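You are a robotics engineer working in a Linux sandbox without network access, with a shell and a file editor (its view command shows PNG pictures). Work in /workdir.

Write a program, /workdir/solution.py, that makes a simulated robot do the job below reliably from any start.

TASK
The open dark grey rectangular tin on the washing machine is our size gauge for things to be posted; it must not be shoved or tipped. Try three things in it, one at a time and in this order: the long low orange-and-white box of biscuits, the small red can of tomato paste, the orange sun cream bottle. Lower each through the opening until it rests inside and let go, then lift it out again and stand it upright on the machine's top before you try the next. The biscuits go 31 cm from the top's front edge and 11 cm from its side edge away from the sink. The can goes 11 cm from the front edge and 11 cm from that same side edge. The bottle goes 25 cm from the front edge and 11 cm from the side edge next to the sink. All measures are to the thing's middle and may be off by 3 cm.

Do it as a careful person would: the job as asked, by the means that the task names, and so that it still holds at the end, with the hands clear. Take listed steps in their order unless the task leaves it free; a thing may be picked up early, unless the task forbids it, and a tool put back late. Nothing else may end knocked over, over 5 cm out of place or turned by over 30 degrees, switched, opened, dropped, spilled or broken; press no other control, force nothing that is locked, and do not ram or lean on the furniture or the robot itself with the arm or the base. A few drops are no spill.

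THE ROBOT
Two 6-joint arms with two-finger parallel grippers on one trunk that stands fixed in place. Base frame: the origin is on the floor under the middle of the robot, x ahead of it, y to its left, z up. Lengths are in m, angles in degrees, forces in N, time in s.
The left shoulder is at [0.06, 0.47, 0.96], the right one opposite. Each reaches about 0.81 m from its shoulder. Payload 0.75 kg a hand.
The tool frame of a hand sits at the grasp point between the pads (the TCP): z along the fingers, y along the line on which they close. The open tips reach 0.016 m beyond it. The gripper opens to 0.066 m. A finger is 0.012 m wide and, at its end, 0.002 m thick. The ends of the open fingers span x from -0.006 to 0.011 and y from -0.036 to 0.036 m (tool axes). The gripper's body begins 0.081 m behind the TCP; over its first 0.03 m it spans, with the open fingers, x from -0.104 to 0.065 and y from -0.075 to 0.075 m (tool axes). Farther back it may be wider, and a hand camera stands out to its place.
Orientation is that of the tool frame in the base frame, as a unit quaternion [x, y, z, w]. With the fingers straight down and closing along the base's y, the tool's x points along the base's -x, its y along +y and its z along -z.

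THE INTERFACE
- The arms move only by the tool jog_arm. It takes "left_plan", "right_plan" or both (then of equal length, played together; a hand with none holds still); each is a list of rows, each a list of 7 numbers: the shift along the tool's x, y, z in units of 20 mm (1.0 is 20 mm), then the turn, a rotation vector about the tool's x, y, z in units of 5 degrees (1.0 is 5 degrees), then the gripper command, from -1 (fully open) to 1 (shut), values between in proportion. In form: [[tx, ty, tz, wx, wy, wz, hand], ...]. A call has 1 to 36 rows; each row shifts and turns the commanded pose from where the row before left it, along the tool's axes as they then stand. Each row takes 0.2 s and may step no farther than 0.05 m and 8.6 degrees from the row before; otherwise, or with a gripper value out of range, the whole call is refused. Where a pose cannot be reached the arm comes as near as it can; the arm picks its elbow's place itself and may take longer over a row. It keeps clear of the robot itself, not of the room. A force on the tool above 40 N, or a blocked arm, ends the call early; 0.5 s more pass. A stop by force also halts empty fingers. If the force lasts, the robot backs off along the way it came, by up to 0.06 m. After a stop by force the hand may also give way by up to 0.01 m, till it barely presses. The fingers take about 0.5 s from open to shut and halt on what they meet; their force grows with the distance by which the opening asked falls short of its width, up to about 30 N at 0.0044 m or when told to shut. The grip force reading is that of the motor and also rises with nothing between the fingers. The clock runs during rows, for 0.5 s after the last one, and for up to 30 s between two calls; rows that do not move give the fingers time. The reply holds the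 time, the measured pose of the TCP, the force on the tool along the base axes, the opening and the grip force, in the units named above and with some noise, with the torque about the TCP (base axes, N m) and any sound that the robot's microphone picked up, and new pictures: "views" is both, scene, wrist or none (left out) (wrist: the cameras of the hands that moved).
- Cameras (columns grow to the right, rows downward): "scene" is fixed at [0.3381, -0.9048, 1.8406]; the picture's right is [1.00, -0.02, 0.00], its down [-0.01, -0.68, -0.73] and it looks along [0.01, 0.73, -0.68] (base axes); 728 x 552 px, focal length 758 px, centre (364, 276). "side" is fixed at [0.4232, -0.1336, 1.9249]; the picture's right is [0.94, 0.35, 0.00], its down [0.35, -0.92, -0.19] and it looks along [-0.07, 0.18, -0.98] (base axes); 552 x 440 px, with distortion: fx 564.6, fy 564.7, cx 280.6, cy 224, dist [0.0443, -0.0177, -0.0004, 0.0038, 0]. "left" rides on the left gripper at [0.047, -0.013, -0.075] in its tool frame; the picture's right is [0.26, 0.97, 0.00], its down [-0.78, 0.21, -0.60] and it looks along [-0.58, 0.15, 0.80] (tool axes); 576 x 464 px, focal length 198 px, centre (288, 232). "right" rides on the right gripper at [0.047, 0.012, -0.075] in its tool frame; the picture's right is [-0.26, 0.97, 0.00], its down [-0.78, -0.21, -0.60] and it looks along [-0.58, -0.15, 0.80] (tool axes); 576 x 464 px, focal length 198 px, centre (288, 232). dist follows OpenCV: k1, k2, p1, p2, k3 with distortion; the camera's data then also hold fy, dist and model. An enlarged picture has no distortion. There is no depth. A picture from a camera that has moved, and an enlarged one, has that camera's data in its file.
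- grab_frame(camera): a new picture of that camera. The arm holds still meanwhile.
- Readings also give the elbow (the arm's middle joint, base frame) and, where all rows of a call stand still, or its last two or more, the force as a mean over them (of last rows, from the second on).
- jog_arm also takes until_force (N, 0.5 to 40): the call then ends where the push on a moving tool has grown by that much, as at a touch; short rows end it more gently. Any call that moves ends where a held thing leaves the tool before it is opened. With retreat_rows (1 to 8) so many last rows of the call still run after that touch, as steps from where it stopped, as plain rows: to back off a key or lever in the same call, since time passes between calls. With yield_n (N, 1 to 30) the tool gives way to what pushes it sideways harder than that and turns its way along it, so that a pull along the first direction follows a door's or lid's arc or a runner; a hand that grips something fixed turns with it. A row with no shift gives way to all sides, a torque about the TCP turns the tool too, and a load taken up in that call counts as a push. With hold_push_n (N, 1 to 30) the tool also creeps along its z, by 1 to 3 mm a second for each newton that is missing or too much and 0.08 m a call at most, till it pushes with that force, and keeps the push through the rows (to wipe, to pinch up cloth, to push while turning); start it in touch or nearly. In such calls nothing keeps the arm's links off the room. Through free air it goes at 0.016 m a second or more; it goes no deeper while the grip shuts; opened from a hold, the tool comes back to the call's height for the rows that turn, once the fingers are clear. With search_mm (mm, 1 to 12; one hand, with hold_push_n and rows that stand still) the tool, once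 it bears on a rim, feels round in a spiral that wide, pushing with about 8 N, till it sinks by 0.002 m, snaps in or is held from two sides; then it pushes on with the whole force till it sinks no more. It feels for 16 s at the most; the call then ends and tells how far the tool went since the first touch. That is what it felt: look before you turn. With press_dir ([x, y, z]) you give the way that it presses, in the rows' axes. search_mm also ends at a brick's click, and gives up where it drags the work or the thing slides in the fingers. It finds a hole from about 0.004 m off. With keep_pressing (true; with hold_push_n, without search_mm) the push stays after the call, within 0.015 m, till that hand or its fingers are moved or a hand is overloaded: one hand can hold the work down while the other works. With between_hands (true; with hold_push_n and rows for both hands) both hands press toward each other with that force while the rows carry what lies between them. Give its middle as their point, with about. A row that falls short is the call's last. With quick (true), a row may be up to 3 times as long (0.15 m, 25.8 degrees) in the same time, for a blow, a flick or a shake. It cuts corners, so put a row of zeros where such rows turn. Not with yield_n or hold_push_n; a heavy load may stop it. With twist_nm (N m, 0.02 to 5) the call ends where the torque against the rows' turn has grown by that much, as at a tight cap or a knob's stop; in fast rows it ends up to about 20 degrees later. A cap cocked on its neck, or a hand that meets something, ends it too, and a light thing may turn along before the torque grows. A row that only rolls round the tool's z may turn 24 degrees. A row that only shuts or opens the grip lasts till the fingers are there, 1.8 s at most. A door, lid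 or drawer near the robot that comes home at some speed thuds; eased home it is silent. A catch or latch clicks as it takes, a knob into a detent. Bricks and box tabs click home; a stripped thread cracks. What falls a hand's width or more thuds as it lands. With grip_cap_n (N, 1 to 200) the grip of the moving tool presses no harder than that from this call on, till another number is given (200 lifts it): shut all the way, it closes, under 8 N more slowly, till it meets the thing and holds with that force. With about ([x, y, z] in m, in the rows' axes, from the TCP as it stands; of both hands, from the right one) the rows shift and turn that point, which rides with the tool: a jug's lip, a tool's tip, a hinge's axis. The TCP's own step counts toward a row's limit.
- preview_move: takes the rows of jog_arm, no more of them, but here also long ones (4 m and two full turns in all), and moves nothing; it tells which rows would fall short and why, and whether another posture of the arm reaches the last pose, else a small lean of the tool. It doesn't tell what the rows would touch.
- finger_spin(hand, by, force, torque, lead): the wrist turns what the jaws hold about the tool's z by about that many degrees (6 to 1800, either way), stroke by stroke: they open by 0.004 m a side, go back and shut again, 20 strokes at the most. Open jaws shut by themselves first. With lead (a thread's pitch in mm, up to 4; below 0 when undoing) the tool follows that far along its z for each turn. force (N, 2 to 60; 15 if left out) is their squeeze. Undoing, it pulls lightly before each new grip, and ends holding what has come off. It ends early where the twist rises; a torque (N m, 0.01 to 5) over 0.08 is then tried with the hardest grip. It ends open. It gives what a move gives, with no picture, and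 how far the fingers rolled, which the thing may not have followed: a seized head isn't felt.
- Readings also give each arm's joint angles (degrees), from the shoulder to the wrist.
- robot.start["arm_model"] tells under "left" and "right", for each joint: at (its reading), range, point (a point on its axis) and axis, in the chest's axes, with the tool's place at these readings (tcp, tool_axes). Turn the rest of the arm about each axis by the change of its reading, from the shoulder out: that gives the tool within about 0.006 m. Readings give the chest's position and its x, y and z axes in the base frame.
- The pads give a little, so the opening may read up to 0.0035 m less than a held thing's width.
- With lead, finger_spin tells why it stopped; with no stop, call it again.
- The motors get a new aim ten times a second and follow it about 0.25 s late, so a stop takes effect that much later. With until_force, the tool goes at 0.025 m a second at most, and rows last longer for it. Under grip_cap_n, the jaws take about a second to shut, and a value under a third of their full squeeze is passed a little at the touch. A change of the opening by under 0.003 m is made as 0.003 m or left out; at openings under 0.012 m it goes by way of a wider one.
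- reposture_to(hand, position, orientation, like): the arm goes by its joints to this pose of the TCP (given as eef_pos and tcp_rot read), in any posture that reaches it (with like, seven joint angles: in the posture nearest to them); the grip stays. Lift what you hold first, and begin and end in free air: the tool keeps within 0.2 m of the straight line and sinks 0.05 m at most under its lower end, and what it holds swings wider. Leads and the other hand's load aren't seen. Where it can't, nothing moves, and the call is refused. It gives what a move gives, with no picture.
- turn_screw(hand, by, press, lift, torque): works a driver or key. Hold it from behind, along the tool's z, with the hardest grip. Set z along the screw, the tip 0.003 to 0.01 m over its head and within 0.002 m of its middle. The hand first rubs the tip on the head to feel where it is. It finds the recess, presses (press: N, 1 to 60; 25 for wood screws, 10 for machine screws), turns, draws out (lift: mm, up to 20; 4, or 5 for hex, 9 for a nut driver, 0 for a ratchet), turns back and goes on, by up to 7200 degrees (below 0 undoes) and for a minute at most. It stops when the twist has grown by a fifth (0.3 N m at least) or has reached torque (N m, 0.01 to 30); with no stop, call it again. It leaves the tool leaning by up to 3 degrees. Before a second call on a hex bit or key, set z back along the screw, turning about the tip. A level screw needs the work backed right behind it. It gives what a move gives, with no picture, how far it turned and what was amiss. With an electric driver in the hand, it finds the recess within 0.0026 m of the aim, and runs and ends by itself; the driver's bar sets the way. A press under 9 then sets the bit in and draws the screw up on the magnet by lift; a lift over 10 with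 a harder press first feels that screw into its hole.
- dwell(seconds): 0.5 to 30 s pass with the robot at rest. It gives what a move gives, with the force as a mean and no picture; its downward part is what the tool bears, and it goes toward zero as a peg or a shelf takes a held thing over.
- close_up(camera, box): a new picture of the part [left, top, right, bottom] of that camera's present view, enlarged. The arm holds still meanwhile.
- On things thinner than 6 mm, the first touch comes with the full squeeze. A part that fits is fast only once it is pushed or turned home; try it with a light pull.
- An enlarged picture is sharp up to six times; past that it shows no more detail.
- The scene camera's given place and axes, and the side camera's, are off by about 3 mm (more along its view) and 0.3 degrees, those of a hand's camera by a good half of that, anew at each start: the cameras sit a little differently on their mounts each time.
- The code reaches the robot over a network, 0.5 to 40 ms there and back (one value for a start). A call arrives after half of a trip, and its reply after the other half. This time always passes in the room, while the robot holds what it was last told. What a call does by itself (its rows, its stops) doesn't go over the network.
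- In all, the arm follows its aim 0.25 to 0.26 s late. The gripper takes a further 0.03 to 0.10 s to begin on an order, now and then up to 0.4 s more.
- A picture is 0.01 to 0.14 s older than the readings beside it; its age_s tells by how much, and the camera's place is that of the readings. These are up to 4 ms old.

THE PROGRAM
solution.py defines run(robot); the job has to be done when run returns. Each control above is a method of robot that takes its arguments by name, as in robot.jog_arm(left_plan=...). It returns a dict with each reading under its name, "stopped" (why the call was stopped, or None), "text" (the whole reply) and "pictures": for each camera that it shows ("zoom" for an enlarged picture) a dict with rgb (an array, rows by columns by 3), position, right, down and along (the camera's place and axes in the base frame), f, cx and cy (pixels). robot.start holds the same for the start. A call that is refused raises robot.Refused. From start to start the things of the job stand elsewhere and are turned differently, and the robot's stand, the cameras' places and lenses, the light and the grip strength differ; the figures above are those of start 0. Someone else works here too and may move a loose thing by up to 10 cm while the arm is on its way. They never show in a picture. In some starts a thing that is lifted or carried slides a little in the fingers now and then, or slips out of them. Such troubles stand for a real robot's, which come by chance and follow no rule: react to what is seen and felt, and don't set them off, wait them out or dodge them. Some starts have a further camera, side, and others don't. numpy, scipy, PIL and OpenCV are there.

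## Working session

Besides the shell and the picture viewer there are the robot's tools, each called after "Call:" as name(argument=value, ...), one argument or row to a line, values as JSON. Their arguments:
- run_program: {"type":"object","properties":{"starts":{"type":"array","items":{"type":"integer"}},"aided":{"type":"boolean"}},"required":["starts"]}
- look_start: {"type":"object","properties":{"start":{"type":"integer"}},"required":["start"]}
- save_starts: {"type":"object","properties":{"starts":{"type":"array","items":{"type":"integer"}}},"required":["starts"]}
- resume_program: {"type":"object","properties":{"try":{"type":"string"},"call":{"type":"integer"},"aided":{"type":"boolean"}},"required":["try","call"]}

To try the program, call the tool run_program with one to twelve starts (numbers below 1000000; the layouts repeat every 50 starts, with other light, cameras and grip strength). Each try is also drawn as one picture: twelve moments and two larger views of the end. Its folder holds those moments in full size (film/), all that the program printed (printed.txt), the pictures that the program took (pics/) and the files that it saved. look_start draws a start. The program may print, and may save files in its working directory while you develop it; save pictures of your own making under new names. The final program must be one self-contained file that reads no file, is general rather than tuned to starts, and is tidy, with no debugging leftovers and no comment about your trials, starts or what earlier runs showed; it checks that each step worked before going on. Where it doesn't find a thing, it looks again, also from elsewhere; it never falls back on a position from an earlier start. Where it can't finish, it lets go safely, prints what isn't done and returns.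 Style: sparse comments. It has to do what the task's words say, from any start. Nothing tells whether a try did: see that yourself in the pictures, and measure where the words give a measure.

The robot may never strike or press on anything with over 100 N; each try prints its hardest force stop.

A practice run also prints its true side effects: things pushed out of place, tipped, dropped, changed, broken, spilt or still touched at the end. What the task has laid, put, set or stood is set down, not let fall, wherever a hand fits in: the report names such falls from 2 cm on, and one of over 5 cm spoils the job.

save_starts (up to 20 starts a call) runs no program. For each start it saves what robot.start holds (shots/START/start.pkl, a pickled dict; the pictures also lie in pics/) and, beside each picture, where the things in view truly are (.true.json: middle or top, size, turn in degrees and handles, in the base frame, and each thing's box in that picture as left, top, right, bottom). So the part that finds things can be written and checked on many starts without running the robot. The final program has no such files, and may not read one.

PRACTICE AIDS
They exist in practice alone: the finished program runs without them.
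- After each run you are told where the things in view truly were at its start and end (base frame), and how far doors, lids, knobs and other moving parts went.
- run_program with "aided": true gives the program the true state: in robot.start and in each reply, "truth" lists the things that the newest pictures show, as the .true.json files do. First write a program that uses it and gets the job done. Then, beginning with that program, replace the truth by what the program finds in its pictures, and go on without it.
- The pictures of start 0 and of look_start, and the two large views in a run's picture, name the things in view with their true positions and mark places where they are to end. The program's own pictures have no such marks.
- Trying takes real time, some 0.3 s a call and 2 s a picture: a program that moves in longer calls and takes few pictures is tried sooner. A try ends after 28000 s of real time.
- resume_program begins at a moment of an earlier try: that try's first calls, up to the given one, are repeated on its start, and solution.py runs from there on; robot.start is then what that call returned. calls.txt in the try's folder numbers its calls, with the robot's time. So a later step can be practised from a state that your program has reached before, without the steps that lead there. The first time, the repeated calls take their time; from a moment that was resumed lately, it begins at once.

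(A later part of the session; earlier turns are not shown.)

```bash
cd /workdir; cat src/g_arm.py src/h_job.py
```

```text
# ---------------------------------------------------------------- arm control

SAG = 0.025  # how far a rising arm may stay below its aim
SLACK = np.array([0, 1.5, 0.7, 0, 0, 0]) * DEG  # how far an aim moves before the joint follows it
GIVE = np.array([0, 0.006, 0.003])  # how far the first three joints yield, in radians per N m
STRIDE = np.array([2.2, 2, 4, 5, 5, 7]) * DEG
LEAST_BEND = 12 * DEG
# With the elbow bent less than this, the friction of shoulder and elbow reads as up to 40 N, and stops the arm,
# whenever the upper arm rises as the elbow bends, or sinks as it straightens.
STIFF_BEND = 41 * DEG


def stairs(start, end):
    """Angles from start to end in which shoulder and elbow take turns, the waiting one eased off."""
    way, shoulder = np.sign(end - start), np.arange(6) == 1
    first = shoulder == (way[1] > 0)
    ease, more = np.array([(0, 1.6, 1.1, 0, 0, 0), (0, 0, 1.5, 0, 0, 0)]) * DEG * way[[0, 2, 1, 3, 4, 5]]
    levels = np.linspace(start, end, 2 + int(abs(end[2] - start[2]) / (7 * DEG)))
    return [start] + [np.where(first, *pair) for a, b in zip(levels, levels[1:]) for pair in (
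        (a, a - ease), (b + ease + more, a - ease - more), (b + more, a - ease - more), (b, b))]


def swing(link, start, end):
    """Poses from start to end that run straight in the joints' angles, but for stairs where the arm is stiff."""
    a, b = link.angles(np.array([start, end]))
    corners = [a, b]
    if min(a[2], b[2]) < STIFF_BEND:
        border = a + (b - a) * (STIFF_BEND - a[2]) / (b[2] - a[2] or 1)
        corners[1:1] = stairs(*(angles if angles[2] < STIFF_BEND else border for angles in corners))
    return np.array([link.pose(angles) for a, b in zip(corners, corners[1:])
                     for angles in np.linspace(a, b, 1 + int(np.ceil(np.abs((b - a) / STRIDE).max())))[1:]] + [end])


class Setback(Exception):
    """A step didn't work out; the job goes on from what is then seen."""


class Arm:
    def __init__(self, robot, world, hand):
        self.robot, self.world, self.hand, self.link = robot, world, hand, world.links[hand]
        self.note(robot.start)
        self.aim, self.grip, self.squeeze, self.holding = self.reading, -1.0, 200, None
        bearing = 75 * DEG * (-1 if hand == "left" else 1)
        self.rest = frame(self.link.shoulder + headings(bearing) @ (0.25, 0, 0.19), headings(bearing) @ DOWN)

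    def note(self, reply):
        self.reading, self.force = read_pose(reply, self.hand), np.array(reply[self.hand + "_wrist_force"], float)
        self.world.take_reading(self.hand, reply)

    def pose(self):
        return self.world.pose(self.hand)

    def press(self):
        """How far the hand stays above its aim, going by the motors' torques behind the force reading."""
        tool, joints = self.link.chain(self.link.angles(self.reading))
        wrist, tip = (np.cross(joints[:3, 0], point - joints[:3, 1]).T for point in (joints[4, 1], tool[:3, 3]))
        torques = (wrist.T + 0.05 ** 2 * np.linalg.pinv(wrist, 0.02)) @ self.force
        return tip[2] @ (GIVE * torques) - 0.0125 * tip[2, 1] ** 2

    def play(self, aims):
        """Sends the arm through poses given as it reads them. Tells whether it ran to the end."""
        rows = []
        for aim in aims:
            change = gap(aim, self.aim)
            count = 1 + int(max(np.linalg.norm(change[:3]) / 0.025, np.linalg.norm(change[3:]) / (7 * DEG)))
            for _ in range(count):
                before, self.aim = self.aim, nudge(self.aim, change / count)
                step = inverse(before) @ self.aim
                rows.append(np.r_[step[:3, 3] / 0.02, turn_vector(step[:3, :3]) / (5 * DEG), self.grip].tolist())
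        whole = True
        for first in range(0, len(rows), 36):
            reply = self.robot.jog_arm(**{self.hand + "_plan": rows[first:first + 36]}, grip_cap_n=self.squeeze)
            self.note(reply)
            if reply["stopped"]:
                whole = False
                break
        if not whole or (np.abs(gap(self.aim, self.reading)) > spread(25, 25, 50, 9, 9, 9)).any():
            self.aim, whole = self.reading, False
        self.check_hold()
        return whole

    def check_hold(self):
        if self.holding and self.world.width[self.hand] < thickness(self.holding) - 0.012:
            name, self.holding = self.holding, None
            self.world.forget(name)
            self.world.dropped.add(name)
            raise Setback(f"the {name} slipped out of the fingers")

    def open_to(self, width):
        self.holding, self.grip = None, float(np.clip(1 - 2 * width / OPEN, -1, 1))
        self.play([self.aim] * 3)

    def shut(self, squeeze):
        self.grip, self.squeeze = 1.0, squeeze
        self.play([self.aim] * 7)

    def cloud(self):
        points = [hand_cloud(self.hand, self.world.width[self.hand])]
        if self.holding:
            in_hand = inverse(self.pose()) @ self.world.pose(self.holding)
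            points.append(padded(apply(in_hand, thing_cloud(self.holding)[:, :3]), 0))
        return np.concatenate(points)

    def pivot(self):
        if not self.holding:
            return PAD
        return carried(inverse(self.pose()) @ self.world.pose(self.holding), -HALF[self.holding] * UP)

    def wound(self, way):
        """The aim with the joints' slack taken up for going up (1) or down (-1)."""
        share = np.clip((self.press() + (0.016 if way > 0 else 0.003)) / 0.02, *sorted((0, 1.2 * way)))
        return self.link.pose(self.link.angles(self.aim) + share * SLACK * (1, 1, -1, 1, 1, 1))

    def eased(self, before, aim):
        """The aim, leaned where the arm is stiff so that shoulder and elbow both go up or both go down."""
        old, new = self.link.angles(np.array([before, aim]))
        if min(old[2], new[2]) > STIFF_BEND:
            return aim

        def bent(bend):
            return leaned(self.link, aim, self.pivot(), self.link.span(max(bend, LEAST_BEND)), -np.pi)[0]

        sink = old[1] - self.link.angles(bent(old[2]))[1]
        return bent(old[2] + np.clip(new[2] - old[2], *sorted((0.34 * sink, 2 * sink))))

    def above(self, goal, heights):
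        return raised(self.world.linkage(self.hand), goal, self.pivot(), heights)[0]

    def route(self, goal, hover):
        """Aims that lead up, across and to at least hover above goal, at the lowest level that is clear."""
        world, link, pivot, cloud, best = self.world, self.link, self.pivot(), self.cloud(), (-np.inf, None)
        truly, wound = inverse(self.reading) @ self.pose(), self.wound(1)
        start, end = carried(wound @ truly, pivot)[2], carried(goal, pivot)[2]
        for level in np.arange(0.88 if len(world.things()) == len(SOLIDS) else 1.02, 1.11, 0.015):
            rise = raised(link, wound, pivot, np.linspace(0, level - start, 2 + int(abs(level - start) / 0.025)))[0]
            rise = list(itertools.accumulate([wound, *rise[1:]] if level > start else [wound], self.eased))
            across = swing(link, rise[-1], world.as_read(self.hand, self.above(goal, max(level - end, hover))))
            if "top" not in world.base:
                return [*rise, *across]
            low = frame(-SAG * UP) @ across @ truly
            room = min(clearance(world, low, cloud, self.holding).min(), room_clearance(world, low, cloud).min())
            if room > best[0] + 0.002:
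                best = room, [*rise, *across]
            if room > 0.018:
                break
        return best[1]

    def travel(self, goal, hover=0.0):
        if not any(self.play(self.route(goal, hover)) for _ in range(5)):
            raise Setback(f"the {self.hand} arm was stopped on its way")

    def park(self):
        if np.linalg.norm(gap(self.rest, self.pose())[:3]) > 0.06:
            self.travel(self.rest)

    def height(self, goal):
        return carried(self.pose(), self.pivot())[2] - carried(goal, self.pivot())[2]

    def creep(self, goal, height, within=0.005, touch=False):
        """Follows the line over goal to a height, or within so much of it, steering by the readings."""
        pivot, now = frame(self.pivot()), self.height(goal)
        way, idle, extra, free, steady = np.sign(height - now), 0.0, 0, self.aim, False

        def wanted(level):
            return self.world.as_read(self.hand, self.above(goal, level)) @ pivot

        for _ in range(30):
            error, left = gap(wanted(now), self.reading @ pivot), (height - now) * way
            aside = max(np.linalg.norm(error[:2]), 0.06 * np.linalg.norm(error[3:]))
            if left > (within if way < 0 else 0.001):
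                step = left + 0.003 if way > 0 else max((left + within) / 2.2, 0.002, min(2 * idle, left + 0.002))
                step = min(step, 0.025, 0.004 if aside > 0.005 and not idle else 1)
            elif aside < 0.002 or extra == 3 or way > 0 or touch:
                return
            else:
                step, extra = 0.0, extra + 1
            aim = self.aim if steady or not step else self.wound(way)
            step = min(step, 0.01) if abs(aim[2, 3] - self.aim[2, 3]) > 0.008 else step
            change = gap(wanted(now + way * step), wanted(now)) + error * (0.8, 0.8, 0.8, 0.5, 0.5, 0.5)
            further = nudge(aim @ pivot, change) @ inverse(pivot)
            steady = self.play([further if np.linalg.norm(error[3:]) > 4 * DEG else self.eased(aim, further)])
            before, now = now, self.height(goal)
            if (now - before) * way < 0.35 * step:
                idle += step
            else:
                idle, free = 0.0, self.aim
            if touch and now < 0.007 and (self.press() > 0.014 or idle > 0.005 + 2 * max(now, 0)):
                self.play([free])
                return
            if way < 0 and self.press() > 0.016:
                self.play([frame(0.02 * UP) @ self.aim])
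                raise Setback(f"the {self.hand} hand met something {now - height:.3f} m early")
        raise Setback(f"the {self.hand} arm doesn't follow")

    def slide(self, goal):
        """Leads the fingertips to goal in short steps, bearing down lightly on what they ride on."""
        tip = frame(TIP)
        start = self.pose() @ tip
        way = gap(goal @ tip, start)
        count = 1 + int(max(np.linalg.norm(way[:3]) / 0.006, np.linalg.norm(way[3:]) / (6 * DEG)))
        for share in np.minimum(np.arange(1, count + 3) / count, 1):
            wanted = self.world.as_read(self.hand, nudge(start, share * way) @ inverse(tip)) @ tip
            change = 0.7 * gap(wanted, self.reading @ tip)
            change[2] = np.clip(max(0.5 * (self.press() - 0.009), change[2] - 0.004), -0.004, 0.004)
            self.play([nudge(self.aim @ tip, change) @ inverse(tip)])


# ---------------------------------------------------------------- the job

SQUEEZE = {"biscuits": 16, "can": 200, "bottle": 200}
NECK = {"biscuits": 0, "can": 0, "bottle": 0.039}  # how far a narrow top stands above the body


class Job:
    def __init__(self, robot):
        self.robot, self.world = robot, World(robot.start)
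        self.arms = {hand: Arm(robot, self.world, hand) for hand in HANDS}
        self.fixed = [camera for camera in ("scene", "side") if camera in robot.start["pictures"]]
        self.seen_at = {hand: self.world.pose(hand) for hand in HANDS}
        self.tried, self.surveyed = set(), False

    # ------------------------------------------------------------ looking

    def window(self, camera):
        """The part of a fixed camera's picture that shows the top and what stands on it."""
        picture = self.robot.start["pictures"][camera]
        corners = apply(self.world.pose("top"), block((-TOP_DEPTH / 2 - 0.03, -TOP_WIDTH / 2 - 0.03, -0.02),
                                                      (TOP_DEPTH / 2 + 0.03, TOP_WIDTH / 2 + 0.03, 0.12)))
        local = (corners - picture["position"]) @ np.column_stack([picture[key] for key in ("right", "down", "along")])
        uv = picture["f"] * local[:, :2] / local[:, 2:] + (picture["cx"], picture["cy"])
        size = picture["rgb"].shape[1::-1]
        return np.clip([uv.min(0), uv.max(0)], 0, size).astype(int).ravel().tolist()

    def views(self, hand):
        reply, pictures = self.robot.dwell(seconds=0.5), {}
        for arm in self.arms.values():
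            arm.note(reply)
            arm.check_hold()
        for camera in self.fixed + [hand] * bool(hand):
            if camera in self.fixed and "top" in self.world.base:
                pictures[camera] = self.robot.close_up(camera=camera, box=self.window(camera))["pictures"]["zoom"]
            else:
                pictures[camera] = self.robot.grab_frame(camera=camera)["pictures"][camera]
        return [self.world.view(camera, picture, reply) for camera, picture in pictures.items()]

    def look(self, hand=None):
        """Brings the world up to date from the fixed cameras and one hand's camera."""
        world, views = self.world, self.views(hand)
        for side in HANDS:
            moved = min(np.linalg.norm(gap(world.pose(side), self.seen_at[side]) * (1, 1, 1, 0.2, 0.2, 0.2)), 0.3)
            world.loosen(side, spread(1.5, 1.5, 1.5, 0.4, 0.4, 0.4) * np.sqrt(moved / 0.15))
            self.seen_at[side] = world.pose(side)
        for name in world.things():
            if name != "top":
                world.loosen(name, spread(1.5, 1.5, 1.5, 2, 2, 2) if world.holder[name]
                             else resting_doubt(name, world.pose(name), 1, 0.7))
        update(world, views)

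    def park(self):
        for arm in self.arms.values():
            arm.park()

    def knows(self, *names):
        return all(name in self.world.base for name in ("top", "tin", *names))

    def survey(self, *names):
        """Looks with the arms out of the way, then with the hands' cameras from more and more places."""
        self.park()
        self.look()
        for x, y in (0.08, 0.14), (0.16, 0.22), (0.12, 0.02):
            for hand in HANDS:
                top = self.world.base.get("top", frame((0.52, 0.05, TOP_Z)))
                place = carried(top, np.array([x - TOP_DEPTH / 2, y if hand == "left" else -y, 0.28]))
                self.arms[other_hand(hand)].park()
                self.arms[hand].travel(frame(place, DOWN))
                self.look(hand)
            if self.knows(*names):
                return
        raise Setback("not everything is to be seen")

    def layout(self):
        back = inverse(self.world.pose("top"))
        return {name: back @ self.world.pose(name) for name in self.world.things() if not self.world.holder[name]}

    def changed(self, layout):
        now = self.layout()
        return now.keys() != layout.keys() or any(
            (np.abs(gap(now[name], layout[name])) > spread(12, 12, 12, 9, 9, 9)).any() for name in now)

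    # ------------------------------------------------------------ handling

    def approach(self, plan, opening, heights):
        """Brings the hand down toward a plan's grasp, looking at each height that nothing has been moved."""
        arm, layout = self.arms[plan.hand], self.layout()
        self.arms[other_hand(plan.hand)].park()
        arm.open_to(opening)
        for move, height in zip(itertools.chain([arm.travel], itertools.repeat(arm.creep)), heights):
            move(self.world.pose(plan.name) @ plan.grasp, height)
            self.check(plan.hand, layout)

    def check(self, hand, layout):
        self.look(hand)
        if self.changed(layout):
            raise Setback("things stand otherwise than planned for")

    def take(self, move):
        world, arm, name, layout = self.world, self.arms[move.hand], move.name, self.layout()
        pose, inside, narrow = world.pose(name), self.in_tin(name), thickness(name) + PLAY
        depth = pose[2, 3] + half_height(name, pose[:3, :3]) - carried(pose @ move.grasp, PAD)[2]
        self.approach(move, narrow if inside and not upright(pose) else OPEN, (depth + 0.05, depth + 0.018))
        arm.creep(world.pose(name) @ move.grasp, depth - NECK[name] * upright(pose), 0.002)
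        if inside:
            arm.open_to(narrow)
        self.check(move.hand, layout)
        arm.creep(world.pose(name) @ move.grasp, 0, 0.001)
        arm.shut(SQUEEZE[name])
        if abs(world.width[move.hand] - thickness(name) + 0.002) > 0.006:
            raise Setback(f"the fingers didn't close on the {name}")
        world.attach(name, move.hand)
        arm.holding = name

    def shift(self, plan):
        world, arm, name = self.world, self.arms[plan.hand], plan.name
        self.approach(plan, plan.width, (0.075, 0.045, 0.015))
        start = world.pose(name) @ plan.grasp
        arm.creep(start, -0.004, 0.001, touch=True)
        for stage in plan.stages(world, start):
            arm.slide(stage)
        pose = arm.pose() @ inverse(plan.grasp)
        arm.creep(arm.pose(), 0.06)
        world.settle(name, pose, 8)
        self.look(plan.hand)

    def rim_height(self, arm, goal):
        """How far above goal the held thing is just clear of the tin's rim."""
        heights = np.arange(0.026, 0.16, 0.002)
        poses = arm.above(goal, heights) @ inverse(arm.pose()) @ self.world.pose(arm.holding)
        return heights[np.abs(foot(arm.holding, poses)[:, 2] - RIM - 0.011).argmin()]

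    def lift(self, arm):
        start, inside = arm.pose(), over_tin(self.world, self.world.pose(arm.holding)[:3, 3])
        arm.creep(start, 0.025)
        self.look(arm.hand)
        if inside:
            arm.creep(start, self.rim_height(arm, start))
            self.look(arm.hand)

    def set_down(self, move):
        world, arm, name, inside = self.world, self.arms[move.hand], move.name, move.target.kind == "tin"

        def goal():
            return move.place(world) @ inverse(world.pose(name)) @ arm.pose()

        def as_planned():
            self.look(move.hand)
            slid = np.abs(gap(inverse(world.pose(name)) @ arm.pose(), move.grasp)) > spread(15, 15, 15, 7, 7, 7)
            if slid.any() or self.changed(layout):
                return False
            if inside:
                move.adapt(world, (0.004, 0.004, 0))
            return True

        for _ in range(4):
            layout = self.layout()
            move.adapt(world, (1, 1, np.pi))
            entry = self.rim_height(arm, goal()) if inside else 0.025
            arm.travel(goal(), entry + SAG)
            if not as_planned():
                continue
            for height in (entry, 0.055, 0.02) if inside else (entry,):
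                arm.creep(goal(), height)
                if not as_planned():
                    arm.creep(arm.pose(), max(entry - arm.height(goal()), 0))
                    break
            else:
                break
        else:
            raise Setback(f"no steady way down for the {name}")
        for _ in range(2):
            arm.creep(goal(), -0.003, 0.001, touch=True)
            self.look(move.hand)
            if arm.height(goal()) < 0.005:
                return
        raise Setback(f"the {name} doesn't come to rest")

    def carry(self, move):
        """Stands the held thing at its target or, where that keeps failing, at any free spot."""
        arm = self.arms[move.hand]
        for attempt in range(5):
            if attempt == 2:
                move.target = Target("laid" if move.target.kind == "laid" else "halfway", move.name, move.hand)
            try:
                self.lift(arm)
                self.set_down(move)
                return
            except Setback as setback:
                if not arm.holding or attempt == 4:
                    raise
                print(f"Trying again: {setback}.")

    def let_go(self, arm):
        name = arm.holding
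        self.world.settle(name, self.world.pose(name), 3)
        arm.open_to(thickness(name) + 0.006 if over_tin(self.world, self.world.pose(name)[:3, 3]) else OPEN)
        self.withdraw(arm)

    def withdraw(self, arm):
        """Lifts the hand straight up till the fingers are above what stands near them."""
        world, tips = self.world, carried(arm.pose(), PAD)
        tops = [world.pose(name)[2, 3] + half_height(name, world.pose(name)[:3, :3]) for name in world.things()
                if name != "top" and distance_to(name, carried(inverse(world.pose(name)), tips)) < 0.05]
        rise = max(tops, default=0) + 0.02 - tips[2]
        if rise > 0:
            arm.creep(arm.pose(), rise)

    def recover(self):
        """Empties the hands, lowering what they hold till it rests, and lifts them clear."""
        for arm in self.arms.values():
            if arm.holding:
                height = foot(arm.holding, self.world.pose(arm.holding))[2] - TOP_Z
                with contextlib.suppress(Setback):
                    arm.creep(frame(-height * UP) @ arm.pose(), -0.003, 0.001, touch=True)
            if arm.holding:
                self.world.forget(arm.holding)
                self.world.dropped.add(arm.holding)
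            if arm.grip > 0:
                arm.open_to(self.world.width[arm.hand] + 0.012)
            with contextlib.suppress(Setback):
                self.withdraw(arm)

    # ------------------------------------------------------------ the steps

    def in_tin(self, name):
        return self.knows(name) and over_tin(self.world, self.world.pose(name)[:3, 3])

    def done(self, name):
        return (name in self.tried - self.world.dropped and self.knows(name) and upright(self.world.pose(name))
                and np.linalg.norm(self.layout()[name][:2, 3] - GOALS[name]) < 0.024 and not self.in_tin(name))

    def gauge(self, name):
        """Tries a thing in the tin, if that is still to do, and stands it at its place. Tells whether it got done."""
        world, detour_cost, dead_ends = self.world, 3, 0
        for _ in range(20):
            try:
                if not self.knows(name) or not self.surveyed:
                    self.survey(name)
                    self.surveyed = True
                if self.done(name) or dead_ends == 3:
                    break
                plan = plan_step(world, Target("goal" if name in self.tried else "tin", name), detour_cost)
                if plan.cost > HOPELESS:
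                    self.surveyed, dead_ends = False, dead_ends + 1
                    raise Setback(f"no safe way to take the {name}")
                if isinstance(plan, Shift):
                    self.shift(plan)
                    continue
                self.take(plan)
                self.carry(plan)
                self.let_go(self.arms[plan.hand])
                self.look(plan.hand)
                if plan.target.kind == "tin" and self.in_tin(name):
                    self.tried.add(name)
                detour_cost = 25 if plan.target.kind == "halfway" else 3
            except (Setback, self.robot.Refused) as setback:
                print(f"Starting afresh with the {name}: {setback}.")
                self.recover()
        return self.done(name)


def run(robot):
    job = Job(robot)
    for _ in range(3):
        if not all(job.gauge(name) for name in GOALS):
            break
        with contextlib.suppress(Setback):
            job.park()
            job.look()
        if all(job.done(name) for name in GOALS):
            print("All three were tried in the tin and stand at their places.")
            return
    with contextlib.suppress(Setback):
        job.park()
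    for name in GOALS:
        if not job.done(name):
            print(f"Not done: the {name} " + ("isn't at its place." if name in job.tried else "wasn't tried in the tin."))
```

```bash
cd /workdir; cat src/b2_kin.py src/b_shapes.py src/c_vision.py
```

```text
# ---------------------------------------------------------------- arm geometry

TOOL = np.array([[0.0, 0, 1], [0, 1, 0], [-1, 0, 0]])


class Linkage:
    """One arm. Its angles: bearing, rise of the upper arm, elbow bend, forearm roll, wrist bend, wrist roll."""

    def __init__(self, model, chest):
        points = np.array(model["point"], float)
        self.shoulder = points[1] + chest
        self.upper, self.fore, self.hand = (np.linalg.norm(a - b) for a, b in (
            (points[3], points[1]), (points[5], points[3]), (np.array(model["tcp"]), points[5])))

    def stretch(self, pose):
        return np.linalg.norm(pose[..., :3, 3] - self.hand * pose[..., :3, 2] - self.shoulder, axis=-1)

    def span(self, bend):
        return np.sqrt(self.upper ** 2 + self.fore ** 2 + 2 * self.upper * self.fore * np.cos(bend))

    def angles(self, pose):
        x, y, z = np.moveaxis(pose[..., :3, 3] - self.hand * pose[..., :3, 2] - self.shoulder, -1, 0)
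        cosine = (x * x + y * y + z * z - self.upper ** 2 - self.fore ** 2) / (2 * self.upper * self.fore)
        bend = np.arccos(np.clip(cosine, -1, 1))
        bearing = np.arctan2(y, x)
        rise = np.arctan2(z, np.hypot(x, y)) + np.arctan2(self.fore * np.sin(bend), self.upper + self.fore * np.cos(bend))
        forearm = Rotation.from_euler("ZY", np.stack([bearing, bend - rise], -1).reshape(-1, 2)).as_matrix()
        m = np.swapaxes(forearm, 1, 2).reshape(pose.shape[:-2] + (3, 3)) @ pose[..., :3, :3] @ TOOL.T
        return np.stack([bearing, rise, bend, np.arctan2(m[..., 1, 0], -m[..., 2, 0]),
                         np.arccos(np.clip(m[..., 0, 0], -1, 1)), np.arctan2(m[..., 0, 1], m[..., 0, 2])], -1)

    def chain(self, angles):
        """The tool's pose, and each joint's axis and place."""
        axes, place, joints = np.eye(3), self.shoulder, []
        for angle, axis, length in zip(angles, np.eye(3)[[2, 1, 1, 0, 1, 0]] * [[1], [-1], [1], [1], [1], [1]],
                                       (0, self.upper, 0, self.fore, 0, self.hand)):
            joints.append((axes @ axis, place))
            axes = axes @ turn(axis * angle)
            place = place + length * axes[:, 0]
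        return frame(place, axes @ TOOL), np.array(joints)

    def pose(self, angles):
        return self.chain(angles)[0]


# ---------------------------------------------------------------- shapes

UNCLEAR, HIDDEN, PLAIN, LIGHT, DARK, BROWN, ORANGE, RED = range(-2, 6)


class Solid:
    """A convex solid made of stacked rings. Its faces have a paint when seen squarely and one when seen aslant."""

    def __init__(self, rings, paint, step=0.004, aslant=None):
        rings = np.array(rings, float)
        levels, n = rings.shape[:2]

        def side(level, j):
            return 0 if level < 0 else 1 if level == levels - 1 else 2 + level * n + j % n

        faces = [rings[0], rings[-1]] + [rings[[i, i, i + 1, i + 1], [j, (j + 1) % n, (j + 1) % n, j]]
                                         for i in range(levels - 1) for j in range(n)]
        centres = np.array([face.mean(0) for face in faces])
        normals = unit(np.array([np.cross(face, np.roll(face, -1, 0)).sum(0) for face in faces]))
        self.normals = normals * np.sign(((centres - rings.mean((0, 1))) * normals).sum(1))[:, None]
        self.offsets = (self.normals * centres).sum(1)
        self.paint, self.aslant = (
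            np.array([rule(*face) if callable(rule) else rule for face in zip(centres, self.normals)])
            for rule in (paint, paint if aslant is None else aslant))
        edges = [(rings[i, j], rings[i, (j + 1) % n], side(i - 1, j), side(i, j))
                 for i in range(levels) for j in range(n)]
        edges += [(rings[i, j], rings[i + 1, j], side(i, j - 1), side(i, j))
                  for i in range(levels - 1) for j in range(n)]
        rows = []
        for start, end, a, b in edges:
            length = np.linalg.norm(end - start)
            count = max(1, round(length / step))
            rows += [np.r_[start + (end - start) * (k + 0.5) / count, unit(end - start), length / count, a, b]
                     for k in range(count)]
        rows = np.array(rows)
        self.points, self.tangents, self.lengths = rows[:, :3], rows[:, 3:6], rows[:, 6]
        self.sides, self.centres = rows[:, 7:].astype(int), centres

    def outline(self, eyes, stride):
        """For each eye, the edge points that show, with the face that marks the edge and its paint."""
        facing = (unit(eyes[:, None] - self.centres) * self.normals).sum(-1)
        paint = np.where(facing > 0, np.where(facing > 0.32, self.paint, self.aslant), HIDDEN)
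        rank = paint[:, self.sides[::stride]]
        eye, point = np.nonzero((rank[..., 0] != rank[..., 1]) & (rank.min(-1) > UNCLEAR))
        rank = rank[eye, point]
        return eye, point * stride, self.sides[point * stride, rank.argmax(1)], rank.max(1)

    def cast(self, eye, points, margin):
        """The part of the way from eye to each point after which the solid is met."""
        room = self.offsets + margin - self.normals @ eye
        speed = (points - eye) @ self.normals.T
        reach = room / np.where(np.abs(speed) < 1e-12, 1e-12, speed)
        enter = np.where(speed < 0, reach, -np.inf).max(1)
        leave = np.where(speed >= 0, reach, np.inf).min(1)
        return np.where((enter < leave) & (leave > 0), enter, np.inf)


def block(low, high):
    return np.array(list(itertools.product(*zip(low, high))), float)


def cuboid(half, paint, shift=(0, 0, 0)):
    return Solid(np.array([rectangle(half[0], half[1], z) for z in (-half[2], half[2])]) + shift, paint)


SOLIDS = {
    "top": [Solid([rectangle(TOP_DEPTH / 2 - inset, TOP_WIDTH / 2 - inset, z, 0.013 - inset)
                   for inset, z in ((0.003, -0.022), (0, -0.016), (0, -0.008), (0.0025, -0.0025), (0.008, 0))],
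                  LIGHT, step=0.012)],
    "tin": [Solid([rectangle(*(TIN_HALF - inset), z, 0.008 - inset)
                   for inset, z in ((0.001, -0.05), (0, -0.048), (0, 0.049), (0.001, 0.05))], DARK,
                  aslant=lambda centre, normal: UNCLEAR if np.abs(normal[:2]).max() > 0.99 else DARK)],
    "biscuits": [cuboid(HALF["biscuits"] - 0.0002, lambda centre, normal: PLAIN if abs(normal[1]) > 0.5 else ORANGE)],
    "can": [Solid([circle(*ring) for ring in ((0.0264, -0.035), (0.0266, 0.0165), (0.0267, 0.03), (0.0274, 0.035))],
                  lambda centre, normal: RED if 0.02 < centre[2] < 0.03 else PLAIN, aslant=PLAIN)],
    "bottle": [Solid([circle(*ring) for ring in ((0.021, -0.075), (0.023, -0.072), (0.023, 0.036), (0.0205, 0.044),
                                                 (0.0152, 0.0505))], ORANGE),
               Solid([circle(0.015, z) for z in (0.0505, 0.075)], PLAIN)],
    "cocoa": [Solid([rectangle(*HALF["cocoa"] * (1, 1, k)) for k in (-1, 0, 1)],
                    lambda centre, normal: PLAIN if abs(normal[1]) > 0.5 and centre[2] < 0 else BROWN)],
}
TIN_WALLS = [cuboid(np.where(along, TIN_WALL / 2, HALF["tin"]), DARK, along * sign * (HALF["tin"] - TIN_WALL / 2))
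             for along in np.eye(3)[:2] for sign in (1, -1)]

# A finger's sections: z, least and greatest x, and how far its two faces lie beyond half the opening.
FINGER = np.array([(16, -3.5, 8.5, 0, 2), (-11, -14, 13, 3.5, 14.5), (-32, -22, 18, 6.5, 24.5),
                   (-40, -25, 26, 7.5, 26.5), (-48, -28, 28, 8, 27.5), (-56, -22, 24, 8, 27.5),
                   (-72, -20, 20, 8, 27.5)]) / 1000
HAND_BLOCKS = np.array([((-20, -76, -97), (20, 76, -72)), ((-36, -35, -97), (33, 35, -86)),
                        ((-36, -30, -200), (24, 30, -97)), ((-113, -27, -137), (-36, 27, -94))]) / 1000
HAND_CAMERA = {"left": np.array([(20, -24, -92), (66, -2, -69)]) / 1000,
               "right": np.array([(20, 2, -92), (66, 24, -69)]) / 1000}


def finger_rings(width, side):
    return np.array([[(x, side * (width / 2 + y), z) for x, y in ((x0, y0), (x1, y0), (x1, y1), (x0, y1))]
                     for z, x0, x1, y0, y1 in FINGER])


def finger_parts(width):
    return [rings[k:k + 2].reshape(-1, 3) for rings in (finger_rings(width, 1), finger_rings(width, -1))
            for k in range(len(FINGER) - 1)]


def hand_parts(hand, width):
    return finger_parts(width) + [block(*limits) for limits in (*HAND_BLOCKS, HAND_CAMERA[hand])]


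# ---------------------------------------------------------------- pictures

# For each paint: the colour channel, its sign, and ramps for the step across an edge and for the level inside.
CUES = np.array([(0, 0, -2, -1, -2, -1), (0, 1, 0.03, 0.25, -0.9, -0.5), (0, -1, 0.1, 0.6, 0.5, 1.0),
                 (0, -1, 0.1, 0.6, 0.3, 0.7), (1, 1, 0.05, 0.16, 0.14, 0.24), (2, 1, 0.08, 0.25, 0.15, 0.3)])


def channels(rgb):
    total = rgb.sum(-1) + 0.06
    return np.stack([np.log(total / 3), (rgb[..., 0] - rgb[..., 2]) / total, (rgb[..., 0] - rgb[..., 1]) / total], -1)


def edge_cue(paint, inside, outside):
    """How well the colours on the two sides of a point suit an edge of that paint, from 0 to 1."""
    channel, sign, *limits = np.moveaxis(CUES[paint], -1, 0)
    pick = np.broadcast_to(channel.astype(int)[..., None], inside.shape[:-1] + (1,))
    level, beyond = (sign * np.take_along_axis(side, pick, -1)[..., 0] for side in (inside, outside))
    return ramp(level - beyond, *limits[:2]) * ramp(level, *limits[2:])


class View:
    """A white-balanced picture with its camera's data."""

    def __init__(self, camera, picture):
        self.camera, self.f = camera, float(picture["f"])
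        self.eye = camera + " eye" if camera in HANDS else camera
        self.centre = np.array([picture["cx"], picture["cy"]]) - 0.5
        axes = np.column_stack([picture[key] for key in ("right", "down", "along")])
        self.given = frame(picture["position"], Rotation.from_matrix(axes).as_matrix())
        rgb = np.asarray(picture["rgb"], np.float32)
        if picture.get("dist") is not None:
            lens = np.array([[self.f, 0, self.centre[0]], [0, picture.get("fy", self.f), self.centre[1]], [0, 0, 1]])
            square = lens.copy()
            square[1, 1] = self.f
            rgb = cv2.undistort(rgb, lens, np.asarray(picture["dist"], float), None, square)
        pixels = rgb[::4, ::4].reshape(-1, 3)
        darkest = pixels.min(1)
        low, high = np.percentile(darkest, (85, 97))
        white = np.maximum(pixels[(darkest >= low) & (darkest <= high)].mean(0), 1)
        self.rgb = cv2.GaussianBlur(rgb / white, (0, 0), 0.7)
        self.size = np.array(rgb.shape[1::-1])
        self.free = np.ones(rgb.shape[:2], np.uint8)

    def project(self, local):
        return self.centre + self.f * local[..., :2] / np.maximum(local[..., 2:], 1e-3)

    def sample(self, image, uv, mode=cv2.INTER_LINEAR):
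        uv = np.clip(uv, -9, 9999).astype(np.float32)
        return cv2.remap(image, uv[..., 0], uv[..., 1], mode)

    def pixel(self, image, uv):
        column, row = np.clip(np.rint(uv), 0, self.size - 1).astype(int).T
        return image[row, column]

    def cover(self, parts, border):
        """Marks the pixels behind convex parts, given in camera axes, as of no use."""
        for part in parts:
            if part[:, 2].min() > 0.005:
                hull = cv2.convexHull(np.clip(self.project(part), -9999, 9999).astype(np.int32))
                cv2.fillConvexPoly(self.free, hull, 0)
                cv2.polylines(self.free, [hull], True, 0, 2 * border)

    def edges_across(self, uv, normals, paint, reach, free):
        """For each point, the few best edges along its normal: offsets in pixels and strengths."""
        span = int(np.ceil(reach.max())) + 4
        steps = np.arange(-span, span + 1.0)
        line = uv[:, None] + steps[:, None] * normals[:, None]
        aside = 1.2 * normals[:, None, ::-1] * (1, -1)
        colours = sum(self.sample(self.rgb, line + k * aside) for k in (-1, 0, 1)) / 3
        seen = self.sample(free, line, cv2.INTER_NEAREST) > 0
        slope = np.linalg.norm(colours[:, 4:-2] - colours[:, 2:-4], axis=-1)
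        before, peak, after = slope[:, :-2], slope[:, 1:-1], slope[:, 2:]
        levels, count = channels(colours), peak.shape[1]
        strength = np.maximum(*(edge_cue(paint[:, None], levels[:, 4 - k:][:, :count], levels[:, 4 + k:][:, :count])
                                for k in (2, 4))) * ramp(peak, 0.008, 0.04)
        plain = paint == PLAIN
        strength[plain] *= 0.7 * ramp(peak[plain], 0.015, 0.1)
        strength *= (peak > before) & (peak >= after) & seen[:, :-8] & seen[:, 4:-4] & seen[:, 8:]
        strength *= np.abs(steps[4:-4]) <= reach[:, None]
        strength *= np.sqrt(peak / np.maximum(cv2.dilate(peak * (strength > 0.2), np.ones((1, 9))), peak + 1e-6))
        offsets = steps[4:-4] + 0.5 * (after - before) / np.maximum(2 * peak - before - after, 1e-6)
        best = np.argsort(-strength, 1)[:, :4]
        return np.take_along_axis(offsets, best, 1), np.take_along_axis(strength, best, 1)


def outline_in(view, solid, poses, stride=1):
    """The marked edges of a solid that stands at each of the poses, which are in camera axes."""
    which, index, face, paint = solid.outline(inverse(poses)[:, :3, 3], stride)
    axes, origin = poses[which, :3, :3], poses[which, :3, 3]
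    points, tangents, inward = (np.einsum("nij,nj->ni", axes, vectors) for vectors in (
        solid.points[index], solid.tangents[index], solid.centres[face] - solid.points[index]))
    points += origin
    plane = np.cross(points, tangents)
    plane *= -np.sign((plane * inward).sum(1))[:, None]
    uv = view.project(points)
    found = dict(which=which, points=points, uv=uv, normals=unit(plane[:, :2]), paint=paint,
                 length=stride * solid.lengths[index] * np.linalg.norm(plane, axis=1) / np.linalg.norm(points, axis=1))
    return rows_of(found, (points[:, 2] > 0.02) & ((uv > 4) & (uv < view.size - 5)).all(1))


def rows_of(table, keep):
    return {key: column[keep] for key, column in table.items()}
```

```bash
cd /workdir; cat src/d_world.py src/e_find.py
```

```text
# ---------------------------------------------------------------- the world as far as it is known

BLOCKS = (*SOLIDS, "scene", "side", *(hand + part for hand in HANDS for part in ("", " eye", " joints")))
PART = {name: slice(6 * k, 6 * k + 6) for k, name in enumerate(BLOCKS)}
WORTH = np.array([0.35, 1, 1, 1, 1, 2])  # how much an edge of each paint says about a thing being there


def spread(*sizes):
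    """Standard deviations given in mm and degrees."""
    return np.array(sizes, float) * np.repeat([0.001, DEG], 3)


def upright(pose):
    return pose[2, 2] > 0.99


def resting_doubt(name, pose, mm, degrees):
    """The uncertainty of a thing at rest. Unless it leans on something, it can only have slid and turned."""
    if not upright(pose) and abs(pose[2, 2]) > 0.02:
        return spread(mm, mm, mm / 3, degrees, degrees, degrees)
    return spread(mm, mm, 0.03, 0.02, 0.02, 0.02 if name in ROUND and upright(pose) else degrees)


class World:
    """Poses of things, hands and cameras with their joint uncertainty, refined by fitting edges to pictures."""

    def __init__(self, start):
        self.base, self.holder, self.angles, self.width, self.dropped = {}, {}, {}, {}, set()
        self.x, self.cov = np.zeros(6 * len(BLOCKS)), np.eye(6 * len(BLOCKS)) * 1e-8
        self.links = {hand: Linkage(start["arm_model"][hand], start["chest position"]) for hand in HANDS}
        for hand in HANDS:
            self.put(hand, frame(), spread(4, 4, 3, 0.3, 0.3, 0.3))
            self.take_reading(hand, start)
            # The joints' zero errors are large, but they nearly cancel at the fingertips.
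            tool, joints = self.links[hand].chain(self.angles[hand])
            shifts = np.cross(joints[:, 0], tool[:3, 3] - joints[:, 1]).T
            info = np.diag((np.array([2, 1.5, 2, 5, 2, 4]) * DEG) ** -2) + shifts.T @ shifts / 0.008 ** 2
            self.cov[PART[hand + " joints"], PART[hand + " joints"]] = np.linalg.inv(info)

    def copy(self):
        twin = copy.copy(self)
        twin.base, twin.holder, twin.x, twin.cov = dict(self.base), dict(self.holder), self.x.copy(), self.cov.copy()
        return twin

    def adopt(self, twin):
        self.base, self.holder, self.x, self.cov = twin.base, twin.holder, twin.x, twin.cov

    def take_reading(self, hand, reply):
        self.angles[hand] = self.links[hand].angles(read_pose(reply, hand))
        self.width[hand] = reply[hand + "_grip_width"]

    def put(self, name, pose, doubt, holder=None):
        part = PART[name]
        self.base[name], self.holder[name] = pose, holder
        self.x[part] = self.cov[part, :] = self.cov[:, part] = 0
        self.cov[part, part] = np.diag(doubt ** 2)

    def forget(self, name):
        self.base.pop(name, None)
        self.holder[name] = None

    def attach(self, name, hand):
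        """Takes a thing as held from now on; the closing fingers have drawn it to their middle."""
        local = inverse(self.pose(hand)) @ self.pose(name)
        local[1, 3] -= (local[:3, 3] + local[:3, 2] * (local[:3, 2] @ (PAD - local[:3, 3])))[1]
        if name in ROUND:  # its own x is counted the way that the fingers point
            local = local @ frame(axes=headings(np.arctan2(local[2, 1], local[2, 0])))
        self.put(name, local, spread(2.5, 1.5, 2.5, 3, 3, 3), hand)
        self.dropped.discard(name)

    def settle(self, name, pose, doubt):
        """Takes a thing as left at about this pose, standing or lying."""
        axis = pose[:3, 2]
        level = UP if axis[2] > 0.7 else unit(axis * (1, 1, 0))
        pose = resting(self, name, pose[:3, 3], Rotation.align_vectors(level, axis)[0].as_matrix() @ pose[:3, :3])
        self.put(name, pose, resting_doubt(name, pose, doubt, doubt))

    def loosen(self, name, doubt):
        self.cov[PART[name], PART[name]] += np.diag(doubt ** 2)

    def chain(self, hand):
        return self.links[hand].chain(self.angles[hand] + self.x[PART[hand + " joints"]])

    def linkage(self, hand):
        """The arm as it truly stands: its shoulder lies off by as much as its hand does."""
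        link = copy.copy(self.links[hand])
        link.shoulder = link.shoulder + self.x[PART[hand]][:3]
        return link

    def pose(self, name):
        own = nudge(self.chain(name)[0] if name in HANDS else self.base[name], self.x[PART[name]])
        return self.pose(self.holder[name]) @ own if self.holder[name] else own

    def as_read(self, hand, pose):
        """What the readings tell when the hand truly is at pose."""
        link = self.links[hand]
        return link.pose(link.angles(nudge(pose, -self.x[PART[hand]])) - self.x[PART[hand + " joints"]])

    def twists(self, name):
        """How a body's shift (at the base origin) and turn follow from the state."""
        holder = self.holder[name]
        out = self.twists(holder) if holder else np.zeros((6, len(self.x)))
        axes = self.pose(holder)[:3, :3] if holder else np.eye(3)
        lever = np.cross(self.pose(name)[:3, 3], axes.T).T
        out[:, PART[name]] = np.block([[axes, lever], [np.zeros((3, 3)), axes]])
        if name in HANDS:
            joints = self.chain(name)[1]
            out[:, PART[name + " joints"]] = np.c_[np.cross(joints[:, 1], joints[:, 0]), joints[:, 0]].T
        return out

    def unsure(self, hand):
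        turns = self.twists(hand)[3:]
        return np.trace(turns @ self.cov @ turns.T) > (2 * DEG) ** 2

    def things(self):
        return [name for name in SOLIDS if name in self.base]

    def view(self, camera, picture, reply):
        """Takes in a picture and masks the robot's own parts in it."""
        view = View(camera, picture)
        if view.eye not in self.base and camera in HANDS:
            mount = inverse(read_pose(reply, camera)) @ view.given
            self.put(view.eye, mount, spread(1.5, 1.5, 1.5, 0.2, 0.2, 0.2), camera)
        elif view.eye not in self.base:
            self.put(view.eye, view.given, spread(3.5, 3.5, 3.5, 0.35, 0.35, 0.35))
        back = inverse(self.pose(view.eye))
        for hand in HANDS:
            parts = finger_parts(self.width[hand]) if hand == camera else hand_parts(hand, self.width[hand])
            parts = [apply(self.pose(hand), part) for part in parts]
            if hand != camera:
                tool, joints = self.chain(hand)
                spine = (joints[0, 1] - 0.13 * UP, *joints[[0, 2, 4], 1], tool[:3, 3] - 0.14 * tool[:3, 2])
                parts += [np.r_[a + BALL * radius, b + BALL * radius]
                          for a, b, radius in zip(spine, spine[1:], (0.085, 0.065, 0.055, 0.048))]
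            view.cover([apply(back, part) for part in parts], 5)
        return view

    def cast(self, camera, points, owner=None, solid=None):
        """The part of the way from the camera to each point that no other thing hides."""
        out = np.full(len(points), np.inf)
        for name in self.things():
            if name == "top" or name == owner == "tin":
                continue
            back = inverse(self.pose(name))
            eye, local = (back @ camera)[:3, 3], apply(back, points)
            near = np.linalg.norm(np.cross(unit(local - eye), eye), axis=1) < np.linalg.norm(HALF[name]) + 0.003
            for other in TIN_WALLS if name == "tin" else SOLIDS[name]:
                if other is not solid and near.any():
                    met = other.cast(eye, local[near], -0.001 if name == owner else 0.0015)
                    out[near] = np.minimum(out[near], met)
        return out

    def measure(self, view, width):
        """Edge points of all known things in a view, with candidates for where the picture has them."""
        camera, tables = self.pose(view.eye), []
        bodies = [(name, solid) for name in self.things() for solid in SOLIDS[name]]
        if view.camera in HANDS:
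            bodies += [(view.camera, Solid(finger_rings(self.width[view.camera], side)[:3], DARK)) for side in (1, -1)]
        for name, solid in bodies:
            local = inverse(camera) @ self.pose(name)
            m = outline_in(view, solid, local[None])
            free = np.ones_like(view.free) if name in HANDS else view.free
            keep = (view.pixel(free, m["uv"]) > 0) & (self.cast(camera, apply(camera, m["points"]), name, solid) >= 1)
            if name in HANDS:
                keep &= apply(inverse(local), m["points"])[:, 2] > FINGER[2, 0] + 0.002
            if not keep.any():
                continue
            m = rows_of(m, keep)
            depth = m["points"][:, 2:]
            slope = np.c_[m["normals"], -(m["normals"] * m["points"][:, :2] / depth).sum(1)] * view.f / depth
            slope = slope @ camera[:3, :3].T
            m["jacobian"] = (np.c_[slope, np.cross(apply(camera, m["points"]), slope)]
                             @ (self.twists(name) - self.twists(view.eye)))
            m["doubt"] = np.sqrt(((m["jacobian"] @ self.cov) * m["jacobian"]).sum(1))
            m["noise"] = np.hypot(0.5, np.linalg.norm(slope, axis=1) * (0.0012 if name == "top" else 0.0005))
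            reach = np.clip(3 * width * m["doubt"] + 3 * m["noise"] + 2, 4, 60)
            m["offsets"], m["strength"] = view.edges_across(m["uv"], m["normals"], m["paint"], reach, free)
            m["share"] = m["length"] / (0.15 if name == "top" else 0.04) * ramp(view.f / depth[:, 0], 150, 700)
            m["name"], m["camera"] = np.repeat(name, keep.sum()), np.repeat(view.camera, keep.sum())
            tables.append(m)
        return tables

    def fit(self, views, guess=None):
        """Refines the state. Tells, for each thing and camera, how much outline showed and what part of it matched."""
        prior, stiffness = self.x.copy(), np.linalg.inv(self.cov)
        stages = (1, 0.7, 0.5, 0.35), (0.35, 0.25, 0.18, 0.12, 0.08), (0.08, 0.04, 0, 0)
        if guess is not None:
            self.x, stages = guess.copy(), stages[1:]
        for widths in stages:
            tables = [table for view in views for table in self.measure(view, widths[0])]
            if not tables:
                self.x = prior
                return {}
            m = {key: np.concatenate([table[key] for table in tables]) for key in tables[0]}
            step = np.zeros_like(prior)
            for width in np.repeat(widths, 3):
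                sigma = np.hypot(width * m["doubt"], 1.5 * m["noise"])
                misses = m["offsets"] - (m["jacobian"] @ step)[:, None]
                like = m["strength"] * np.exp(-0.5 * (misses / sigma[:, None]) ** 2)
                like /= like.sum(1, keepdims=True) + 0.15
                weight = m["share"] / (m["noise"] ** 2 + (0.3 * width * m["doubt"]) ** 2)
                info = stiffness + (m["jacobian"].T * weight * like.sum(1)) @ m["jacobian"]
                pull = m["jacobian"].T @ (weight * (like * m["offsets"]).sum(1)) - stiffness @ (self.x - prior)
                step = np.linalg.solve(info, pull)
            self.x += step
        self.cov = np.linalg.inv(info)
        self.last = dict(m, like=like, step=step)  # DEV
        shown, matched = m["share"] * WORTH[m["paint"]] + 1e-9, np.minimum(like.sum(1) / 0.8, 1)
        groups = {name: m["name"] == name for name in self.things()}
        groups.update({view.eye: (m["camera"] == view.camera) & (m["name"] != view.camera) for view in views})
        return {name: (shown @ rows, np.average(matched, weights=shown * rows))
                for name, rows in groups.items() if rows.any()}

    def refit(self, view):
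        """The state that suits a hand's picture best, out of fits begun from many places."""
        random, results = np.random.default_rng(0), []
        for draw in range(14):
            trial = self.copy()
            guess = self.x + np.linalg.cholesky(self.cov) @ random.normal(size=len(self.x)) if draw else None
            shown, matched = trial.fit([view], guess).get(view.eye, (0, 0))
            surprise = (trial.x - self.x) @ np.linalg.solve(self.cov, trial.x - self.x)
            results.append((shown * (matched - 0.5) - 0.05 * surprise, trial.x))
        return max(results, key=lambda result: result[0])[1]

    def scores(self, name, poses, view, slack):
        """Rough evidence in one view for the thing standing at each pose, give or take slack."""
        camera, levels = self.pose(view.eye), channels(view.rgb)
        pixels = grid(*(np.arange(1, n, 3) for n in view.size))
        rays = np.c_[(pixels - view.centre) / view.f, np.ones(len(pixels))]
        depth = self.cast(camera, apply(camera, rays)).reshape(len(range(1, view.size[0], 3)), -1).T
        depth = cv2.resize(np.minimum(depth, 9), tuple(view.size.tolist()), interpolation=cv2.INTER_NEAREST) * view.free
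        total = np.zeros(len(poses))
        for solid, first in itertools.product(SOLIDS[name], range(0, len(poses), 4000)):
            m = outline_in(view, solid, inverse(camera) @ poses[first:first + 4000], 3)
            m = rows_of(m, view.pixel(depth, m["uv"]) > m["points"][:, 2])
            scale = view.f / m["points"][:, 2]
            across = m["normals"] * np.maximum(slack * scale, 2)[:, None]
            inside, outside = view.pixel(levels, m["uv"] - across), view.pixel(levels, m["uv"] + across)
            cue = edge_cue(m["paint"], inside, outside)
            cue *= np.where(m["paint"] == PLAIN, ramp(np.abs(inside - outside)[:, 0], 0.03, 0.25), 1)
            weight = m["length"] * WORTH[m["paint"]] * ramp(scale, 150, 700)
            total += np.bincount(m["which"] + first, weight * (cue - 0.3), len(poses))
        return total

    def search(self, name, poses, views, slack):
        """The best supported of the poses, refined: a world with the thing in it, and the thing's support."""
        if not len(poses):
            return self, (0, 0)
        total = sum(self.scores(name, poses, view, slack) for view in views)
        best, support = self, (0, 0)
        for _ in range(4):
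            pose = poses[total.argmax()]
            if total.max() <= 0:
                break
            total[np.abs(poses - pose).max(1) @ [2, 2, 2, 50] < 1] = 0
            trial = self.copy()
            doubt = spread(10, 10, 0.3, 0.03, 0.03, 2) if name == "top" else resting_doubt(name, pose, 6, 5)
            trial.put(name, pose, doubt)
            shown, matched = trial.fit(views).get(name, (0, 0))
            if shown * (matched - 0.4) > support[0] * (support[1] - 0.4):
                best, support = trial, (shown, matched)
        return best, support


# ---------------------------------------------------------------- finding things

GOOD_MATCH = {"tin": 0.7, "biscuits": 0.7, "can": 0.5, "bottle": 0.6, "cocoa": 0.45}


def distance_to(name, local):
    """Signed distance from points, in a thing's own axes, to that thing taken as solid."""
    half = HALF[name].astype(local.dtype)
    x, y, z = np.moveaxis(np.abs(local), -1, 0)
    sides = (np.hypot(x, y) - half[0], z - half[2]) if name in ROUND else (x - half[0], y - half[1], z - half[2])
    return np.sqrt(sum(np.maximum(side, 0) ** 2 for side in sides)) + np.minimum(np.maximum.reduce(sides), 0)


def over_tin(world, places):
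    if "tin" not in world.base:
        return np.zeros(np.shape(places)[:-1], bool)
    tin = world.pose("tin")
    return (np.abs((places - tin[:3, 3]) @ tin[:3, :2]) < TIN_HALF).all(-1)


def half_height(name, axes):
    sizes = np.abs(axes[..., 2, :]) * HALF[name]
    return np.hypot(sizes[..., 0], sizes[..., 1]) + sizes[..., 2] if name in ROUND else sizes.sum(-1)


def resting(world, name, places, axes):
    """Poses of a thing with these axes that rests on the top, or on the tin's floor, at these places."""
    poses = frame(places, axes)
    floor = TOP_Z + TIN_FLOOR * (name != "tin" and over_tin(world, poses[..., :3, 3]))
    poses[..., 2, 3] = floor + half_height(name, axes)
    return poses


def find_top(world, views):
    x, y, heading = grid(np.arange(0.38, 0.75, 0.014), np.arange(-0.25, 0.36, 0.014), np.arange(-3, 4) * 3 * DEG).T
    return world.search("top", frame(np.c_[x, y, np.full(len(x), TOP_Z)], headings(heading)), views, 0.014)


def free_spots(world, name, pitch, near):
    """Places on the top, or on the part of it near a point, where a thing's middle could be."""
    spots = grid(np.arange(-TOP_DEPTH / 2, TOP_DEPTH / 2, pitch), np.arange(-TOP_WIDTH / 2, TOP_WIDTH / 2, pitch), [0])
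    spots = apply(world.pose("top"), spots)
    if near is not None:
        spots = spots[np.linalg.norm((spots - near)[:, :2], axis=1) < 0.125]
    for other in world.things():
        if other != "top" and not world.holder[other]:
            away = distance_to(other, apply(inverse(world.pose(other)), spots + 0.02 * UP))
            spots = spots[(away > 0.6 * HALF[name].min()) | ((away < -0.015) & (other == "tin" and name != "cocoa"))]
    return spots[:, None]


def find_standing(world, name, views, near):
    pitch = 0.006 if name == "can" else 0.008 if name in ROUND else 0.011
    axes = headings([0] if name in ROUND else np.arange(0, 180, 10) * DEG)
    poses = resting(world, name, free_spots(world, name, pitch, near), axes[None]).reshape(-1, 4, 4)
    return world.search(name, poses, views, 0.7 * pitch)


def find_fallen(world, name, views, near, leaning):
    """Searches for a thing that lies on the top or in the tin or, with leaning, that leans on the tin's wall."""
    spots, found = free_spots(world, name, 0.01, near), []
    if leaning:
        spots = spots[over_tin(world, spots[:, 0])]
    for tip, axis in itertools.product(range(22, 71, 12) if leaning else [90], np.eye(3)[:1 if name in ROUND else 2]):
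        axes = headings(np.arange(0, 360, 12) * DEG) @ turn(axis * tip * DEG)
        poses = resting(world, name, spots, axes[None]).reshape(-1, 4, 4)
        room = clearance(world, poses, thing_cloud(name), name, over_tin(world, poses[:, :3, 3]))
        found.append(poses[(room > -0.01) & (room < (0.012 if leaning else np.inf))])
    trial, (shown, matched) = world.search(name, np.concatenate(found), views, 0.007)
    return trial, (shown, matched - 0.05 * leaning)  # a leaning pose has more freedom to fit by chance


def evidence(support):
    return support[0] * (support[1] - 0.4)


def relock(world, views):
    """Fits the world to the views, taking more pains where a hand's camera may be far from where it is thought."""
    before, wrist = world.copy(), views[-1]
    support = world.fit(views)
    if wrist.camera in HANDS and (before.unsure(wrist.camera) or support.get(wrist.eye, (0, 1))[1] < 0.6):
        before.loosen(wrist.camera, spread(2, 2, 2, 0.7, 0.7, 0.7))
        guess = before.refit(wrist)
        world.adopt(before)
        support = world.fit(views, guess)
    return support


def update(world, views):
    """Fits the world to new pictures, and searches for what has moved or is missing."""
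    if "top" not in world.base:
        found, (shown, matched) = find_top(world, views)
        if shown < 4 or matched < 0.62:
            return {}
        world.adopt(found)
    before = world.copy()
    support = relock(world, views)
    for name in HALF:
        shown, matched = support.get(name, (0, 0))
        known, held = name in world.base, world.holder.get(name)
        if known and (shown < 2.5 or matched > GOOD_MATCH[name]):
            continue
        trial, found = before.copy(), world.copy()
        if held:
            trial.loosen(name, spread(10, 2, 10, 5, 15, 5))
            better = trial.copy().fit(views).get(name, (0, 0))
        else:
            trial.forget(name)
            found.forget(name)
            near = world.pose(name)[:3, 3] if known else None
            results = [find_standing(found, name, views, near)]
            if name in world.dropped or (known and name in GOALS and max(matched, results[0][1][1]) < 0.45):
                results += [find_fallen(found, name, views, near, leaning) for leaning in (False, True)]
            found, better = max(results, key=lambda result: evidence(result[1]))
        if better[0] > 2.5 and better[1] > 0.5 and evidence(better) > 1.2 * evidence((shown, matched)) + 0.3:
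            if not held:
                trial.put(name, found.pose(name), resting_doubt(name, found.pose(name), 5, 3))
        elif held or not known or matched > 0.3:
            continue
        elif name in GOALS:
            world.dropped.add(name)
        before = trial
        world.adopt(before.copy())
        support = relock(world, views)
    return support
```

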